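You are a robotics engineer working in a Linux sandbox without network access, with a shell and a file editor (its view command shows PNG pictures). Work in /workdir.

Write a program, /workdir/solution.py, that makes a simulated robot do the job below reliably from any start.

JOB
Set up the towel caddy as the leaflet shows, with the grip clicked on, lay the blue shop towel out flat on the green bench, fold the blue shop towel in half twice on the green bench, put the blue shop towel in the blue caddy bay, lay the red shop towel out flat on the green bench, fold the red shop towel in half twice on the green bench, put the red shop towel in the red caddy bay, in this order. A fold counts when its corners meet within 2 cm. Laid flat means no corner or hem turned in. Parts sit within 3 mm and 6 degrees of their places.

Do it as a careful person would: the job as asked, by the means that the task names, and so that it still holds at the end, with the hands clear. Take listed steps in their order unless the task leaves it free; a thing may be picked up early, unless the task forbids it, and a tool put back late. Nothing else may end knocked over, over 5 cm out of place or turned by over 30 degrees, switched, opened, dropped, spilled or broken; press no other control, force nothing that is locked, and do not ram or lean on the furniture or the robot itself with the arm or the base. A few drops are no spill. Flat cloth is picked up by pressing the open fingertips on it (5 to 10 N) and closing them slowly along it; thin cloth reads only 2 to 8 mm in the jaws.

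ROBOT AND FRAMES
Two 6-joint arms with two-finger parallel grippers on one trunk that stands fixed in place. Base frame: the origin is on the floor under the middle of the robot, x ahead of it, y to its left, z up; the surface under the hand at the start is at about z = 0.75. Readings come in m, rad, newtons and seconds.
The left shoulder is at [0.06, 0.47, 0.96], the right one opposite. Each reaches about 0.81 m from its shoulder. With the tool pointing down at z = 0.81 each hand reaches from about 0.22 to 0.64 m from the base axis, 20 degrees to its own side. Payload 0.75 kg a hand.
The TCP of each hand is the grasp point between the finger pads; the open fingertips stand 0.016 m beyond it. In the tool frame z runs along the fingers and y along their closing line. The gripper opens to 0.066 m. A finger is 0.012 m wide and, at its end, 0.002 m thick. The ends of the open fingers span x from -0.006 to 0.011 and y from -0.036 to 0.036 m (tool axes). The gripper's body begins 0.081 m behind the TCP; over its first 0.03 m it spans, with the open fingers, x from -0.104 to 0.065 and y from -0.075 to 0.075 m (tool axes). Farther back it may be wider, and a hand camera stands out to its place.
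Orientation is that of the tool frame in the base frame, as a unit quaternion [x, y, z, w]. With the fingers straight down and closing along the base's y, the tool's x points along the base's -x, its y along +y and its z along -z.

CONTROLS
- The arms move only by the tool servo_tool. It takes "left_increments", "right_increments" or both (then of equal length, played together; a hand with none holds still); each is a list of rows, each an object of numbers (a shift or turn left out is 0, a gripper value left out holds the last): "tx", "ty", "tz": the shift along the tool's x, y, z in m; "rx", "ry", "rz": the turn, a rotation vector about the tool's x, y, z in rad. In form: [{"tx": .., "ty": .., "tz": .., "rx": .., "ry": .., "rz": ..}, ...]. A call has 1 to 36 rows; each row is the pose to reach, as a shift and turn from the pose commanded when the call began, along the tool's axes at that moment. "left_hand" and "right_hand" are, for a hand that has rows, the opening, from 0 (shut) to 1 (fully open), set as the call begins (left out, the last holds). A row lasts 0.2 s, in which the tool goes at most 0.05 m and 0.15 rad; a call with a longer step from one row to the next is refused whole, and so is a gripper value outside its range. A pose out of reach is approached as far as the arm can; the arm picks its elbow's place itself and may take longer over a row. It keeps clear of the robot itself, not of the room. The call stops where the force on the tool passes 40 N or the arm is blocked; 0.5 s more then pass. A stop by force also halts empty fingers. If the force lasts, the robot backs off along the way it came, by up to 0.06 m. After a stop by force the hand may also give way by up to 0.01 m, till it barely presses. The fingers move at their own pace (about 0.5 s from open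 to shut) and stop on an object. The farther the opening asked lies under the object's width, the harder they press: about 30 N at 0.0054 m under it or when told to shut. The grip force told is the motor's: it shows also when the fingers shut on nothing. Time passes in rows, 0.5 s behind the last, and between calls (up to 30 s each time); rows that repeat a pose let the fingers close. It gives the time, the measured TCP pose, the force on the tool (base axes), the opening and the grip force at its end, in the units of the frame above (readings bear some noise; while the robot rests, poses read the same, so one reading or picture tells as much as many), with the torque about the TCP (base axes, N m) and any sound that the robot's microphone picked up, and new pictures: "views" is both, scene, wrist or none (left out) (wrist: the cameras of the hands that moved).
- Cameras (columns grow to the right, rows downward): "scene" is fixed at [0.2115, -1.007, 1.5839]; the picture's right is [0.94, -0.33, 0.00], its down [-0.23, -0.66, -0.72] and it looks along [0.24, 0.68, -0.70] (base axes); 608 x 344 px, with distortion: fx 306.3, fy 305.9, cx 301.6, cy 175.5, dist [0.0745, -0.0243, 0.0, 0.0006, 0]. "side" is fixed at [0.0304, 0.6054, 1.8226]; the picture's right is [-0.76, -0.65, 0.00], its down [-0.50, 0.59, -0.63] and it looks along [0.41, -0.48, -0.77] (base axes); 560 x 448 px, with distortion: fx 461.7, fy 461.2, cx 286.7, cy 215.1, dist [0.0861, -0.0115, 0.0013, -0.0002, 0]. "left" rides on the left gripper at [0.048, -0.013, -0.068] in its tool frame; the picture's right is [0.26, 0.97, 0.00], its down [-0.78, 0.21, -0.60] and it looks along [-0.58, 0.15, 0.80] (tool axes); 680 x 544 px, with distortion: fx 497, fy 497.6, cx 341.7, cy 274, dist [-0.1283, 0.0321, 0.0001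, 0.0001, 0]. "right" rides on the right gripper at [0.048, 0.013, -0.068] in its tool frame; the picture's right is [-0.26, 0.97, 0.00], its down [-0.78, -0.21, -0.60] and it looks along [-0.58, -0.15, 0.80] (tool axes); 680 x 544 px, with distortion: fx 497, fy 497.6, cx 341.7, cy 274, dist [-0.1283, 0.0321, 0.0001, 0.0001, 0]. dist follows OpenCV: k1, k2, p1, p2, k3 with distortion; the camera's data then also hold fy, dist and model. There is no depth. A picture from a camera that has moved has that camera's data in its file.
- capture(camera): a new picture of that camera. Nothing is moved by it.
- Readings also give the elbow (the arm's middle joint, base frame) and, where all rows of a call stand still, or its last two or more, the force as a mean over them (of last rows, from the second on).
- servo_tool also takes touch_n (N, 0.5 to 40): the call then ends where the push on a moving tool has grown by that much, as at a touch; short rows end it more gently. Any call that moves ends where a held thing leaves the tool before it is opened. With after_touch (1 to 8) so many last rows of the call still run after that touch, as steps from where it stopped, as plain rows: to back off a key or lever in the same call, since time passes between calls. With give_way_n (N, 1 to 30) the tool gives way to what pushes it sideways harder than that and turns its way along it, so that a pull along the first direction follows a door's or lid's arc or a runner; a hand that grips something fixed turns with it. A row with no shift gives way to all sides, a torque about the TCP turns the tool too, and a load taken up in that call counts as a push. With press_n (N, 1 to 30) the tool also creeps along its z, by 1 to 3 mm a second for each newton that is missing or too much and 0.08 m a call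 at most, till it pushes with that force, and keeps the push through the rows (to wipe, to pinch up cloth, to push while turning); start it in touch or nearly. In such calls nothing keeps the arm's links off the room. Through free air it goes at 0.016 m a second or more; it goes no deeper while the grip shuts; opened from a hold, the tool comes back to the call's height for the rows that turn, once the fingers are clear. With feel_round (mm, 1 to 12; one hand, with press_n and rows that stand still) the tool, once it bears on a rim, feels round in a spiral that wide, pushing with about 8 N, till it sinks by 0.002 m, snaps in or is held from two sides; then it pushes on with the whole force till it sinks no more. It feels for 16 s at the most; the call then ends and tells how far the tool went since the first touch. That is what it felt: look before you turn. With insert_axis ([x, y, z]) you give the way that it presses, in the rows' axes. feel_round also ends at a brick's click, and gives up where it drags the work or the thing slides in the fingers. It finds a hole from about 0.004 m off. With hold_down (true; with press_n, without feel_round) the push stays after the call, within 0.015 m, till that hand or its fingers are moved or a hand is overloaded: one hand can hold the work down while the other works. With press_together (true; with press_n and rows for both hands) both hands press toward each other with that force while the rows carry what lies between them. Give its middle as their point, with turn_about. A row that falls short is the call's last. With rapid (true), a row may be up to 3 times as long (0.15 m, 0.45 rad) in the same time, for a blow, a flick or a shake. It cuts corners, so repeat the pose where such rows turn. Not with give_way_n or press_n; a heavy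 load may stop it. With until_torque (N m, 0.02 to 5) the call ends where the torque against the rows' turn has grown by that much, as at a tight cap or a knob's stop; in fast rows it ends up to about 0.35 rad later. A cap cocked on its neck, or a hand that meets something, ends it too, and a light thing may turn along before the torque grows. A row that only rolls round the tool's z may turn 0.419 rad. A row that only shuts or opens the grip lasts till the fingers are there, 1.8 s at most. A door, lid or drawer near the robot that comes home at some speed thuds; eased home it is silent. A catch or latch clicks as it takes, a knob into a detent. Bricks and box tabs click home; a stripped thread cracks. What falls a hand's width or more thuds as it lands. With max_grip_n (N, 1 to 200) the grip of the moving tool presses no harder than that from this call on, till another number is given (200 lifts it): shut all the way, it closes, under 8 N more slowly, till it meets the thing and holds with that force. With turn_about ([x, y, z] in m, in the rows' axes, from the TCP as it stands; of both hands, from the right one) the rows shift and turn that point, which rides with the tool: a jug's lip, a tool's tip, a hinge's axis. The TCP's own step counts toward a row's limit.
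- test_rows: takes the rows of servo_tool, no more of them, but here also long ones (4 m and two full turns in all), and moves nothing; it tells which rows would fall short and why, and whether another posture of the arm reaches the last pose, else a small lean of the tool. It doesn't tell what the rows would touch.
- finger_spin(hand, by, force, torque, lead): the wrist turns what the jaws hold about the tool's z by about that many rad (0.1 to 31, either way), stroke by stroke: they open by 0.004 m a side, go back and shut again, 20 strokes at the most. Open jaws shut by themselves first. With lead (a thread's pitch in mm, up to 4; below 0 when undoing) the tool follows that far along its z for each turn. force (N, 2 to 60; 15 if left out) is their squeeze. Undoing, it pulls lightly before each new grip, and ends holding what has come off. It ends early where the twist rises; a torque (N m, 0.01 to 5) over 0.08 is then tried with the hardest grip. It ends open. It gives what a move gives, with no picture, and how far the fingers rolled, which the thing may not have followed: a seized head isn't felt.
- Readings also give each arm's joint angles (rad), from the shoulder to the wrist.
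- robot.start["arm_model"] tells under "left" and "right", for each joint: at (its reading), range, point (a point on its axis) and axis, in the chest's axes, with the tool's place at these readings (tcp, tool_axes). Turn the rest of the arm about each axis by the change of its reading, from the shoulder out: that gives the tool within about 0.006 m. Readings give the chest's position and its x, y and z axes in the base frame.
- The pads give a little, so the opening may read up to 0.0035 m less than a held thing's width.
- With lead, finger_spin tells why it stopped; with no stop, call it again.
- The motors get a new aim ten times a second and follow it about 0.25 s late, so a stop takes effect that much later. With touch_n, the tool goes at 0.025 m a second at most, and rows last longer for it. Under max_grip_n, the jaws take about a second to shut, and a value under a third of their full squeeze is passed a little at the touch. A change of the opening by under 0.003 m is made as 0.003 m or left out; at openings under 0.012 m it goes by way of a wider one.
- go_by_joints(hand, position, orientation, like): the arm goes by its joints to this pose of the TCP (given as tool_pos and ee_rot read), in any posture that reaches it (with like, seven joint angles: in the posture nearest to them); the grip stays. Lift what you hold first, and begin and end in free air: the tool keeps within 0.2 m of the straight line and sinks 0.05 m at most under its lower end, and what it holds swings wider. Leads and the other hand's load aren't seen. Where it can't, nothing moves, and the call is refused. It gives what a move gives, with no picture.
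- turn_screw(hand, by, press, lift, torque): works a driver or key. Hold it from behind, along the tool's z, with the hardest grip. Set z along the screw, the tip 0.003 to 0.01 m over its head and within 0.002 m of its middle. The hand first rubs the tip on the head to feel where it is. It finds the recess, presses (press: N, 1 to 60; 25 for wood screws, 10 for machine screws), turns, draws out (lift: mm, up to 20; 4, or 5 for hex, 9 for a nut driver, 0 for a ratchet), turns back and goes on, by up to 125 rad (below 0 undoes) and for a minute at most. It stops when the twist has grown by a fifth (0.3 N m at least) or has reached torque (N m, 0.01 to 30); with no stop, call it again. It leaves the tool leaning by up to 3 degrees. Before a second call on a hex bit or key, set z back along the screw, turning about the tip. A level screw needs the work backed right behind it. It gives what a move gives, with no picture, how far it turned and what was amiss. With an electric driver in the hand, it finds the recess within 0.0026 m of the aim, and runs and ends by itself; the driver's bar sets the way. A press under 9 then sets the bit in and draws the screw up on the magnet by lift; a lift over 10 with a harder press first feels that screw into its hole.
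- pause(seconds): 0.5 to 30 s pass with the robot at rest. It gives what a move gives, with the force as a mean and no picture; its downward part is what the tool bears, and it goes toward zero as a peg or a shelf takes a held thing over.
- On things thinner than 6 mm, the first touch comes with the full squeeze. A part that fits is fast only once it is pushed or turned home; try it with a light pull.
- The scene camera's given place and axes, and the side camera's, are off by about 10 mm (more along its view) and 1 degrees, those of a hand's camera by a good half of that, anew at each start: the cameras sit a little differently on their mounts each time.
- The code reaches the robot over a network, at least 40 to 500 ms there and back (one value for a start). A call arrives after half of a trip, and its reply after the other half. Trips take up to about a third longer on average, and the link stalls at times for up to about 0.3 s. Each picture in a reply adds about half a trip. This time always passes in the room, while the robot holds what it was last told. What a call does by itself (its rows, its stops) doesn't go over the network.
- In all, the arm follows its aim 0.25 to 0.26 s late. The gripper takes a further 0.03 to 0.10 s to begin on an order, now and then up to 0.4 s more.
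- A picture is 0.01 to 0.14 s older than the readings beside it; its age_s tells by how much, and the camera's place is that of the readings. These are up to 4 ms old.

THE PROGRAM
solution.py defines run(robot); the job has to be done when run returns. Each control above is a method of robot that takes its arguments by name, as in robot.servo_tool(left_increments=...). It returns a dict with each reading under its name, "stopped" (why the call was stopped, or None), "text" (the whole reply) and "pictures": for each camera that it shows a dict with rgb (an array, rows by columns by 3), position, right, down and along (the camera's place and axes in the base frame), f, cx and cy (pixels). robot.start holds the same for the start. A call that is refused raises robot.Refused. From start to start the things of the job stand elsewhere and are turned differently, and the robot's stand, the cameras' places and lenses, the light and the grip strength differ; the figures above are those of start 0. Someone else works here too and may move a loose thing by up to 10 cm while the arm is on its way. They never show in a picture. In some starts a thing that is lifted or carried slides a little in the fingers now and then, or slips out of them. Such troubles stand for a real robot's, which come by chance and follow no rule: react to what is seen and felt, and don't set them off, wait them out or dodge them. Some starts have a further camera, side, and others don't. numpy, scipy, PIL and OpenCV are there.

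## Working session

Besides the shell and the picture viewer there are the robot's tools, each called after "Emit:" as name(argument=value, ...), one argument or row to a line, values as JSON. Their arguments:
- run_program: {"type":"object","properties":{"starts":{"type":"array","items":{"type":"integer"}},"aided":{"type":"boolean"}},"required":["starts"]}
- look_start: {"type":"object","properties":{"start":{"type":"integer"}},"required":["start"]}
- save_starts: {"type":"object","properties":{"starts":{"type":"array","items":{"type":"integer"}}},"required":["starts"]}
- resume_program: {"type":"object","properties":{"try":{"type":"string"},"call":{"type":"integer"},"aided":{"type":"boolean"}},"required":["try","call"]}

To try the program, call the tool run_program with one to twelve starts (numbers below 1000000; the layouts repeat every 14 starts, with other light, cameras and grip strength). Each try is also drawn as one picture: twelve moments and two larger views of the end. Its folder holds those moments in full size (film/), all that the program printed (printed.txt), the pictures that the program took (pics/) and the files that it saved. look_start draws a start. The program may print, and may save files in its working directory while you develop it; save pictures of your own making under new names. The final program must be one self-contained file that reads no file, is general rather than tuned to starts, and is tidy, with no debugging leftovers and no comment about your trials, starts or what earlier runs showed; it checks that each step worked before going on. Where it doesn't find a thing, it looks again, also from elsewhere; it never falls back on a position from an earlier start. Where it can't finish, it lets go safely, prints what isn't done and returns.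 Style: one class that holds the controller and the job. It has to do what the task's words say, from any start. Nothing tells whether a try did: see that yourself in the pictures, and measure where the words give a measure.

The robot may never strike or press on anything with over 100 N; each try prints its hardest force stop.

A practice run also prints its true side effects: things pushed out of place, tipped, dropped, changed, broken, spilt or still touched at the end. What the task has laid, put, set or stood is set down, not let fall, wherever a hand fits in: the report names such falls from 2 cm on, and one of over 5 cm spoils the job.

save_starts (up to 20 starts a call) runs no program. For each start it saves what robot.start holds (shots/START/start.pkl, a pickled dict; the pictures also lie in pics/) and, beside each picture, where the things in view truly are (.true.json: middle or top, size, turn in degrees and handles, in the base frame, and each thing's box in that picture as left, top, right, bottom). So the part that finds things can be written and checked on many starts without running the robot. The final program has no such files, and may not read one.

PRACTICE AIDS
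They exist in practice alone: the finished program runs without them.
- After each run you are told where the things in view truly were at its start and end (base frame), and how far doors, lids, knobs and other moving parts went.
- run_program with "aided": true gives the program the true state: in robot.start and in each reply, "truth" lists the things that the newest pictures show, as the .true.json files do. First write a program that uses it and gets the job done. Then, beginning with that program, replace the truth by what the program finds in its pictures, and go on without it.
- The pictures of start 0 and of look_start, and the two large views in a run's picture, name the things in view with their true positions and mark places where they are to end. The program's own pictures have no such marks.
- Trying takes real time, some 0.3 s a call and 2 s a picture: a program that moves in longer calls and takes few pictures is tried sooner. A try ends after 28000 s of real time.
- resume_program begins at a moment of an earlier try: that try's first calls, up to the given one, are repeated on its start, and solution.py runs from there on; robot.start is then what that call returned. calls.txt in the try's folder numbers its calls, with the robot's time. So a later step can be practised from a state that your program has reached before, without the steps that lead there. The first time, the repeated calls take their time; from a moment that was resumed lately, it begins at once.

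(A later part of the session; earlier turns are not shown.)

View /workdir/v/a.png

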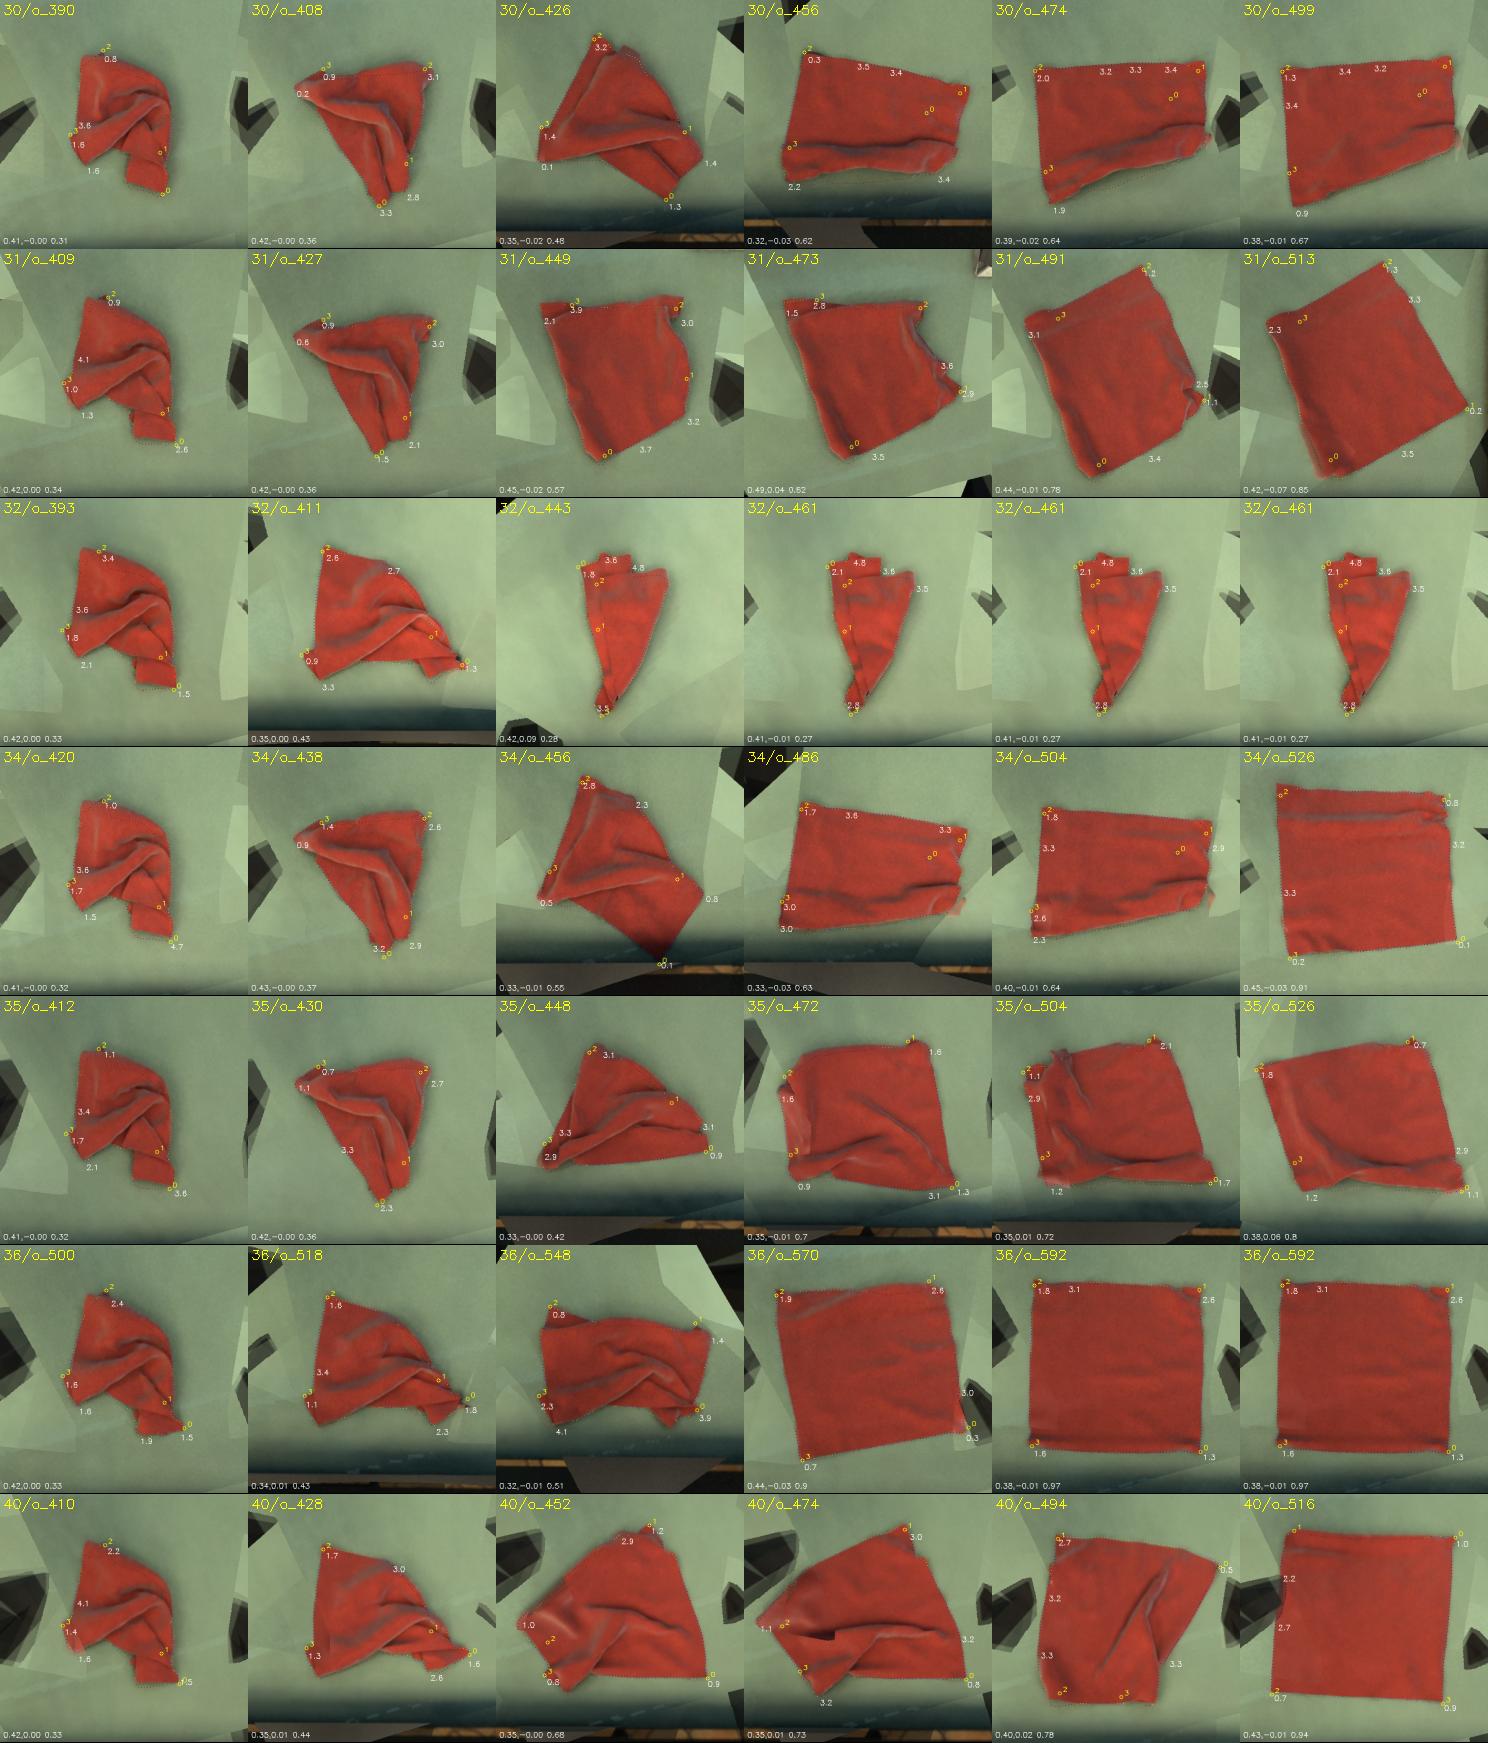

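```bash
cd /workdir && wc -l src/*.py && cat src/p0_head.py src/p1_init.py src/p2_motion.py
```

```text
  186 src/p0_head.py
   77 src/p1_init.py
  184 src/p2_motion.py
  199 src/p3_vision.py
  115 src/p4_calib.py
  306 src/p5_caddy.py
  119 src/p6_towel_vision.py
  426 src/p7_towel.py
 1612 total
"""Sets up the towel caddy, then flattens, folds and stows the two shop towels.

World coordinates are the robot's base frame. The caddy's frame has its origin on the bench
under the caddy's middle, u along the caddy toward the RED bay, v to the left and z up.
A pose is a pair (position, rotation matrix).
"""
import itertools
from types import SimpleNamespace

import cv2
import numpy as np
from scipy import ndimage
from scipy.optimize import least_squares
from scipy.spatial.transform import Rotation

HANDS = ("left", "right")
UP = np.array([0.0, 0.0, 1.0])
BENCH_Z = 0.75
JAW = 0.066                      # full opening
FINGERTIP = np.array([0.0039, 0.0, 0.0155])
PAD = FINGERTIP - [0, 0, 0.006]  # where a held part pivots

# Arm: the six live joints among the seven readings, and how stiffly their motors hold (N m/rad).
JOINTS = [0, 1, 3, 4, 5, 6]
STIFFNESS = np.array([80.0, 135.0, 200.0, 30.0, 60.0, 12.0])
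ROW_TIME, ROW_SHIFT, ROW_TURN, MAX_ROWS = 0.2, 0.049, 0.147, 36

# Where the hands wait, and their views of the caddy for calibration: the TCP's offset from the
# caddy's middle (m), then yaw, pitch and roll (degrees).
PARKED = {"left": (0.27, 0.40, 1.05), "right": (0.27, -0.45, 1.08)}
CADDY_VIEWS = {
    "right": [(0.04, -0.08, 0.21, 85, 12, 10), (0.01, -0.08, 0.22, 70, -5, 35), (-0.09, 0.12, 0.25, 70, -40, -35),
              (-0.18, 0.04, 0.19, 5, 35, 10), (-0.09, 0.23, 0.20, -30, 30, -35), (-0.01, 0.14, 0.19, -55, 0, -35),
              (0.06, -0.03, 0.34, -110, -40, -25), (-0.14, -0.01, 0.24, -105, -35, 40)],
    "left": [(0.03, 0.48, 0.22, -120, 40, 35), (-0.10, 0.46, 0.38, -125, 10, 50), (-0.15, 0.33, 0.29, -120, -25, 40),
             (-0.01, 0.39, 0.19, -60, 40, -50), (-0.13, 0.27, 0.27, 0, -35, -50), (-0.13, 0.38, 0.24, 0, -10, -50)]}

# How far the joints' zeros, the camera's place and turn and the shoulder's place and tilt may be off.
CALIBRATION_SPREAD = [0.015] * 3 + [0.06, 0.04, 0.04] + [0.01] * 3 + [0.015] * 3 + [0.005, 0.005, 0.002] + [0.006] * 2

# The caddy, in its own frame.
CADDY_U, CADDY_V, RIM, FLOOR = 0.206, 0.101, 0.045, 0.006
LABELS = {"red": 0.094, "blue": -0.100}
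SPARE_SLOT = (0.190, 0.0, FLOOR)

# Looks at the caddy: the place (u, v), the camera's distance and the hand's yaw and pitch (degrees).
SURVEYS = [[(0.10, 0, 0.30, 0, -5), (-0.04, 0, 0.30, 0, -50), (-0.10, 0, 0.28, 0, -28)],
           [(0.08, 0, 0.33, 90, -20), (-0.08, 0, 0.33, 90, -20), (0, 0, 0.33, -80, -20), (0.16, 0, 0.25, 0, -15)],
           [(0, 0, 0.36, 0, -30), (-0.1, 0.2, 0.33, 0, -25), (0.12, 0.2, 0.33, 0, -10), (-0.1, -0.17, 0.3, 0, -25),
            (0.1, -0.17, 0.3, 0, -10)]]
STANDING = [0.01, 0.01, 0.0002, 0.002, 0.002, 0.1]      # how far a standing part may be from a guess

# The parts, in the leaflet's order. Each is a plate across the caddy with its origin in the middle of
# its foot: half of its outline (v, z), its thickness and how its edges are rounded. hold is the height
# of the fingertips on it and entry its height over the seat where it first meets the caddy. It goes in
# leaning toward +u or -u, so that one edge catches while it slides in from beside its place.
CLIP = dict(outline=[(0.025, 0), (0.025, 0.040)], thick=0.015, rounded=0.0005, hold=0.029, by_ends=True,
            entry=0.030, notch=0.008, feel=2, push=8)
DIVIDER = SimpleNamespace(
    name="divider", colour="brown", outline=[(0.094, 0), (0.094, 0.039), (0.045, 0.060), (0.030, 0.060), (0.030, 0.072)],
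    thick=0.008, rounded=0.0, hold=0.050, by_ends=False, pitch=0.0, seat=(0, 0, FLOOR), pause=0.05, entry=0.039,
    notch=0.0, lean=0.26, beside=-0.0025, feel=4, push=4, view=(0.0, 0, 0.27, 0, 5))
GRIP = SimpleNamespace(
    name="grip", colour="grey", outline=[(0.042, 0), (0.042, 0.026)], thick=0.020, rounded=0.003, hold=0.010,
    by_ends=False, pitch=0.0, seat=(0, 0, 0.066), pause=0.0, entry=0.012, notch=0.0, lean=-0.26, beside=-0.003,
    feel=4, push=28, view=(0.02, 0, 0.27, 0, 5))
PARTS = [DIVIDER, GRIP,
         SimpleNamespace(name="red clip", colour="red", pitch=0.1, seat=(0.203, 0, 0.015), pause=-0.17, lean=-0.26,
                         beside=-0.003, view=(0.15, 0, 0.22, 0, 0), **CLIP),
         SimpleNamespace(name="blue clip", colour="blue", pitch=-0.3, seat=(-0.203, 0, 0.015), pause=0.0, lean=0.26,
                         beside=0.003, view=(-0.15, 0, 0.22, 170, 0), **CLIP)]

# The towels: their side, and the middle of the place where they are laid out and folded.
SIDE = 0.276
WORK = np.array([0.405, -0.015, BENCH_Z])
TOWEL_PLACES = [(0.40, 0.25), WORK[:2], (0.62, 0.05), (0.62, 0.38), (0.28, 0.42), (0.40, -0.38)]
TOWEL_VIEWS = [("right", (0.3, -0.45)), ("left", (0.3, 0.45)), ("left", (-0.5, 0.0))]
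INSET = 0.011                    # from a towel's side to the hand on its hem

# Ways of held cloth, along the direction in which it is laid. A hem: its run from the middle of the work
# place and its height. A towel that hangs from its middle, for each fold: run and height as shares of the
# hanging length. LEANS is how far the fingers trail there, so that both halves land alike.
LIFT = [(-0.075, 0.22), (-0.135, 0.31), (-0.17, 0.30)]
LAY = [(-0.17, 0.27), (-0.12, 0.25), (-0.06, 0.22), (0.0, 0.16), (0.055, 0.085), (0.095, 0.035), (0.135, 0.006)]
DRAPES = [[(0.0, 1.2), (0.16, 1.06), (0.56, 0.97), (0.97, 0.85), (1.33, 0.63), (1.69, 0.33), (1.97, 0.06)],
          [(0.0, 1.27), (0.19, 1.12), (0.67, 1.01), (1.25, 0.87), (1.63, 0.65), (1.97, 0.35), (2.2, 0.07)]]
LEANS = np.array([0.8, 0.8, 0.8, 0.7, 0.5, 0.25, 0.1])
TUNE = SimpleNamespace(bites=(0.040, 0.066), insets=(0.020, 0.020), way=1, lean=1.0, shift=0.0,
                       scoop=0.054, tilt=0.05, force=4, release=0.6, steps=14, passes=3, redo=False)

# Where a folded towel waits beside the caddy (v), the way of its spine from there over the caddy's side
# into the bay (v, z), and the looks at the bays.
STAGE = 0.225
STOW = [(0.185, 0.03), (0.15, 0.058), (0.10, 0.064), (0.06, 0.058), (0.025, 0.042), (-0.003, 0.024), (-0.026, 0.013)]
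BAY_VIEWS = {colour: [(u, 0, 0.33, 90, -35), (u, 0, 0.33, -135, -35)] for colour, u in LABELS.items()}


class JobError(Exception):
    """A step could not be finished."""


def turn(vector):
    """Rotation matrix of a rotation vector."""
    return cv2.Rodrigues(np.asarray(vector, float))[0]


def turn_of(matrix):
    """Rotation vector of a rotation matrix."""
    return Rotation.from_matrix(matrix).as_rotvec()


def unit(vector):
    vector = np.asarray(vector, float)
    return vector / (np.linalg.norm(vector, axis=-1, keepdims=True) + 1e-12)


def wrap(angle):
    return (angle + np.pi) % (2 * np.pi) - np.pi


def heading(angle):
    return np.array([np.cos(angle), np.sin(angle), 0.0])


def bearing(vector):
    return float(np.arctan2(vector[1], vector[0]))


def at(point, height):
    """The point above the bench at this height."""
    return np.array([point[0], point[1], BENCH_Z + height])


def hand_down(yaw, pitch=0.0, roll=0.0):
    """Fingers down, the camera looking toward yaw; pitch leans them ahead, roll to the left."""
    return turn([0, 0, yaw]) @ turn([0, -pitch, 0]) @ turn([roll, 0, 0]) @ np.diag([-1.0, 1.0, -1.0])


def fingertips_at(point, rotation):
    """The tool's pose that puts the fingertips at the point."""
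    return np.asarray(point, float) - rotation @ FINGERTIP, rotation


def fingertips_of(pose):
    return pose[0] + pose[1] @ FINGERTIP


def fingertips_over(point, rotation, height=0.0):
    """The tool's pose with the fingertips over the point and their lowest corner at this height."""
    return fingertips_at(at(point, height + 0.005 * abs(rotation[2, 0])), rotation)


def body_of(pose):
    """The corners of a box round the gripper's body."""
    return pose[0] + np.array(list(itertools.product((-0.105, 0.07), (-0.075, 0.075), (-0.081, -0.14)))) @ pose[1].T


def placed(u=0.0, v=0.0, z=0.0):
    return np.array([u, v, z], float), np.eye(3)


def raised(pose, height):
    return pose[0] + height * UP, pose[1]


def compose(a, b):
    return a[0] + a[1] @ b[0], a[1] @ b[1]


def invert(a):
    return -a[1].T @ a[0], a[1].T


def blend(a, b, share):
    return a[0] + share * (b[0] - a[0]), turn(share * turn_of(b[1] @ a[1].T)) @ a[1]


def nudge(pose, step):
    """The pose shifted and turned in place by a six-vector in the outer frame."""
    return pose[0] + step[:3], turn(step[3:]) @ pose[1]


def gap(a, b):
    """The six-vector that nudges pose a into pose b."""
    return np.r_[b[0] - a[0], turn_of(b[1] @ a[1].T)]


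def project(view, camera, points):
    """Pixels of points, for the view's lens at this camera pose."""
    local = (np.reshape(points, (-1, 3)) - camera[0]) @ camera[1]
    x, y = local[:, :2].T / np.maximum(local[:, 2], 1e-3)
    r2 = np.minimum(x * x + y * y, 2.0)
    k1, k2, p1, p2 = view.dist[:4]
    radial = 1 + k1 * r2 + k2 * r2 * r2
    bent = np.c_[x * radial + 2 * p1 * x * y + p2 * (r2 + 2 * x * x),
                 y * radial + p1 * (r2 + 2 * y * y) + 2 * p2 * x * y]
    return bent * view.lens.diagonal()[:2] + view.lens[:2, 2]


def rays(view, pixels):
    """World directions of pixels."""
    flat = cv2.undistortPoints(np.reshape(pixels, (-1, 1, 2)).astype(float), view.lens, view.dist)[:, 0]
    return np.c_[flat, np.ones(len(flat))] @ view.camera[1].T


def on_level(view, pixels, height):
    """Where pixels lie if they are at this height over the bench."""
    way = rays(view, pixels)
    return view.camera[0] + way * ((BENCH_Z + height - view.camera[0][2]) / way[:, 2:])


def sample(image, pixels):
    """The values of an image or a mask at pixels (a two-dimensional array of them), zero outside."""
    pixels = pixels.astype(np.float32)
    values = cv2.remap(image, pixels[..., 0], pixels[..., 1], cv2.INTER_LINEAR, borderValue=0)
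    return values / np.float32(255 if image.ndim == 2 else 1)


def grid(low, high, step, height=0.0):
    """Points over the bench: rows run along x, columns along y."""
    x, y = np.meshgrid(np.arange(low[0], high[0], step), np.arange(low[1], high[1], step), indexing="ij")
    return np.dstack([x, y, np.full_like(x, BENCH_Z + height)])


def pixels_of(view, points):
    """The pixels of a grid of world points; those behind the camera lie far outside."""
    pixels = project(view, view.camera, points).reshape(*points.shape[:-1], 2)
    local = (points - view.camera[0]) @ view.camera[1]
    pixels[np.linalg.norm(local[..., :2], axis=-1) > 1.3 * local[..., 2]] = -100
    return pixels


def chroma(rgb, blur=0.8):
    """Log red/green, log blue/green and brightness."""
    image = cv2.GaussianBlur(rgb.astype(np.float32), (0, 0), blur) + 2
    return np.log(image[..., 0] / image[..., 1]), np.log(image[..., 2] / image[..., 1]), image.max(2)


def edge(start, end, outward, inside, outside, spacing=0.004):
    """A straight edge of a model, between two kinds of colour."""
    start, end = np.array(start, float), np.array(end, float)
    length = np.linalg.norm(end - start)
    along = np.linspace(0.0015, length - 0.0015, max(3, int(length / spacing)))
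    return SimpleNamespace(points=start + along[:, None] * unit(end - start), tangent=unit(end - start),
                           outward=np.array(outward, float), inside=inside, outside=outside)


class TowelJob:
    """The controller of both arms and the job they do."""

    def __init__(self, robot):
        self.robot = robot
        self.state = robot.start
        self.arms = {hand: self.make_arm(hand) for hand in HANDS}
        for hand, arm in self.arms.items():
            picture = robot.start["pictures"][hand]
            arm.command = arm.goal = self.read_pose(hand)
            arm.mount = arm.read_mount = compose(invert(arm.goal), self.read_camera(picture))
            arm.gains = self.white_balance(picture["rgb"])
        self.caddy = self.held = None
        self.laid = heading(0.0)         # toward the edge by which the towel was last laid down
        self.chance = np.random.default_rng(0)

    # ------------------------------------------------------------------ kinematics

    def make_arm(self, hand):
        start = self.robot.start
        model = start["arm_model"][hand]
        chest, axes = np.array(start["chest position"]), np.array(start["chest axes"]).T
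        limits = np.array(model["range"])[JOINTS]
        tool = Rotation.from_matrix(axes @ np.array(model["tool_axes"]).T).as_matrix()
        return SimpleNamespace(
            home=np.array(model["at"])[JOINTS], low=limits[:, 0], high=limits[:, 1],
            points=chest + np.array(model["point"])[JOINTS] @ axes.T,
            axes=unit(np.array(model["axis"])[JOINTS] @ axes.T),
            tool=(chest + axes @ np.array(model["tcp"]), tool),
            offset=np.zeros(6), base=(np.zeros(3), np.eye(3)), way=np.zeros(6), opening=1.0, lost=True)

    def forward(self, hand, q):
        """The tool's pose and Jacobian at these joint angles."""
        arm = self.arms[hand]
        (shift, rotation), axes, points = arm.base, [], []
        for axis, point, angle in zip(arm.axes, arm.points, q - arm.home):
            axes.append(rotation @ axis)
            points.append(rotation @ point + shift)
            rotation = rotation @ turn(axis * angle)
            shift = points[-1] - rotation @ point
        pose = compose((shift, rotation), arm.tool)
        axes = np.array(axes)
        return pose, np.vstack([np.cross(axes, pose[0] - np.array(points)).T, axes.T])

    def inverse(self, hand, pose, seed):
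        """Joint angles near the seed for this pose, and how far they miss it."""
        q = np.array(seed, float)
        for _ in range(40):
            now, jacobian = self.forward(hand, q)
            miss = gap(now, pose)
            if np.abs(miss).max() < 1e-5:
                break
            step = np.linalg.solve(jacobian.T @ jacobian + 1e-5 * np.eye(6), jacobian.T @ miss)
            q += step * min(1.0, 0.4 / np.abs(step).max())
        return q, np.abs(miss).max()

    def posture(self, hand, pose, margin=0.06):
        """Elbow-up joint angles for this pose, or None where it is not comfortably in reach."""
        arm = self.arms[hand]
        side = np.sign(arm.axes[0][2])
        wrist = pose[0] - 0.2 * pose[1][:, 2] - arm.points[1]
        if np.linalg.norm(wrist) > 0.6 - margin / 8:
            return None
        azimuth = bearing(wrist)
        roll = wrap(azimuth - bearing(turn([0, 0, -np.pi / 2]) @ pose[1][:, 1]))
        q, miss = self.inverse(hand, pose, [side * azimuth, 0.3, 1.6, 0.0, 1.3, side * roll])
        inside = (q > arm.low + margin).all() and (q < arm.high - margin).all()
        return q if miss < 1e-4 and inside and q[4] > 0.25 else None

    def read_pose(self, hand):
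        rotation = Rotation.from_quat(self.state[hand + "_ee_rot"]).as_matrix()
        return compose(self.arms[hand].base, (np.array(self.state[hand + "_tool_pos"]), rotation))

    def joints(self, hand):
        """The true joint angles: the motors' readings plus their calibrated offsets."""
        seed = np.array(self.state[hand + "_joint angles"])[JOINTS]
        return self.inverse(hand, self.read_pose(hand), seed)[0] + self.arms[hand].offset

    def pose(self, hand):
        return self.forward(hand, self.joints(hand))[0]

    def width(self, hand):
        return self.state[hand + "_gripper_width"]

    # ---------------------------------------------------------------------- motion

    @staticmethod
    def lag(q, way):
        """How far each joint rests from its command after moving that way (sag and friction)."""
        upper, fore, tool = np.sin([q[1] + 0.197, q[1] + q[2], q[1] + q[2] + q[4]])
        rising = [-2.8, -13.8 + 8.9 * upper + 13.5 * fore + 4.9 * tool, -1.0, -2.3, -4.6, -2.9]
        falling = [2.8, 9.5 + 26.4 * upper + 19.2 * fore + 5.1 * tool, 14.5, 2.3, 3.0, 2.9]
        return (np.array(rising) * (1 + way) + np.array(falling) * (1 - way)) / 2000

    def commands(self, hand, path, forces):
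        """Poses to command so that the soft arm follows the path and pushes with the forces."""
        arm = self.arms[hand]
        q = anchor = self.joints(hand)
        way, poses = arm.way.copy(), []
        for pose, force in zip(path, forces):
            q, miss = self.inverse(hand, pose, q)
            if miss > 1e-3 or (q < arm.low).any() or (q > arm.high).any():
                raise JobError(f"the {hand} hand cannot reach {np.round(pose[0], 2)}")
            moved = np.abs(q - anchor) > 0.0008
            way[moved], anchor = np.sign(q - anchor)[moved], np.where(moved, q, anchor)
            bend = self.forward(hand, q)[1][:3].T @ force / STIFFNESS
            poses.append(self.forward(hand, q - arm.offset - self.lag(q, way) + bend)[0])
        return poses, way

    def servo(self, commands, grip=None, **options):
        """Plays commanded poses, as many for each hand. Returns why it stopped early, if it did."""
        queue = [{hand: self.arms[hand].command for hand in commands}]
        for poses in zip(*commands.values()):
            last, row = queue[-1], dict(zip(commands, poses))
            steps = [gap(last[hand], row[hand]) for hand in commands]
            parts = int(max(max(np.linalg.norm(s[:3]) / ROW_SHIFT, np.linalg.norm(s[3:]) / ROW_TURN)
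                            for s in steps) / (2.9 if options.get("rapid") else 1)) + 1
            queue += [{hand: blend(last[hand], row[hand], k / parts) for hand in commands}
                      for k in range(1, parts + 1)]
        for first in range(1, len(queue), MAX_ROWS):
            rows, call = queue[first:first + MAX_ROWS], dict(options)
            for hand in commands:
                arm = self.arms[hand]
                shifts = [compose(invert(arm.command), row[hand]) for row in rows]
                call[hand + "_increments"] = [
                    dict(zip(("tx", "ty", "tz", "rx", "ry", "rz"), map(float, (*p, *turn_of(r)))))
                    for p, r in shifts]
                if grip and hand in grip:
                    call[hand + "_hand"] = arm.opening = float(np.clip(grip[hand], 0, 1))
            self.state = self.robot.servo_tool(**call)
            for hand in commands:
                self.arms[hand].command = rows[-1][hand]
            stopped = self.state["stopped"] or next(
                (news for news in ("out of reach", "commanded pose") if news in self.state["text"]), None)
            if stopped:
                for hand in commands:
                    self.arms[hand].lost = True
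                return stopped
        return None

    def jump(self, hand, pose, q=None):
        """Goes by the joints through free air; this also makes the commanded pose known again."""
        arm = self.arms[hand]
        q = self.posture(hand, pose, 0.02) if q is None else q
        if q is None:
            raise JobError(f"the {hand} hand cannot reach {np.round(pose[0], 2)}")
        way = q - self.joints(hand)
        way = np.sign(way) * (np.abs(way) > 0.003)
        motors = q - arm.offset - self.lag(q, way)
        command = self.forward(hand, motors)[0]
        position, rotation = compose(invert(arm.base), command)
        self.state = self.robot.go_by_joints(
            hand=hand, position=position.tolist(), orientation=Rotation.from_matrix(rotation).as_quat().tolist(),
            like=np.insert(motors, 2, 0.0).tolist())
        arm.command, arm.goal, arm.way, arm.lost = command, pose, way, False

    def try_jump(self, hand, pose):
        """Jumps to the pose if there is a way, and tells whether there was."""
        try:
            self.jump(hand, pose)
        except (JobError, self.robot.Refused):
            return False
        return True

    def follow(self, paths, grip=None, forces=None, **options):
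        """Follows one pose a row with each hand. Returns why it stopped early, if it did."""
        commands = {}
        for hand, path in paths.items():
            arm = self.arms[hand]
            if arm.lost:
                self.jump(hand, self.pose(hand), self.joints(hand))
            push = (forces or {}).get(hand, np.zeros(3))
            commands[hand], arm.way = self.commands(hand, path, np.broadcast_to(push, (len(path), 3)))
            arm.goal = path[-1]
        return self.servo(commands, grip, **options)

    def move(self, routes, speed=0.2, rest=0, **options):
        """Eases each hand through its waypoints (poses, or points at the same orientation)."""
        legs = {}
        for hand, route in routes.items():
            legs[hand] = [self.pose(hand)]
            facing = self.arms[hand].goal[1]
            for stop in route if isinstance(route, list) else [route]:
                facing = stop[1] if isinstance(stop, tuple) else facing
                legs[hand].append(stop if isinstance(stop, tuple) else (np.array(stop, float), facing))
        times = np.max([[max(np.linalg.norm(step[:3]) / speed, np.linalg.norm(step[3:]) / 0.62, 0.01)
                         for step in map(gap, leg[:-1], leg[1:])] for leg in legs.values()], axis=0)
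        marks = np.r_[0, np.cumsum(times)]
        count = int(np.ceil(marks[-1] / ROW_TIME)) + 1
        pace = np.minimum(1, np.minimum(np.arange(count) + 0.6, np.arange(count, 0, -1) - 0.4))
        places = np.interp(np.cumsum(pace) / pace.sum() * marks[-1], marks, np.arange(len(marks)))
        paths = {hand: [blend(leg[k], leg[k + 1], place - k)
                        for place in places for k in [min(int(place), len(leg) - 2)]] + [leg[-1]] * rest
                 for hand, leg in legs.items()}
        return self.follow(paths, **options)

    def hold(self, hands, rows=1, **options):
        """Keeps the commanded poses for some rows, as while the fingers move."""
        return self.servo({hand: [self.arms[hand].command] * rows for hand in hands}, **options)
```

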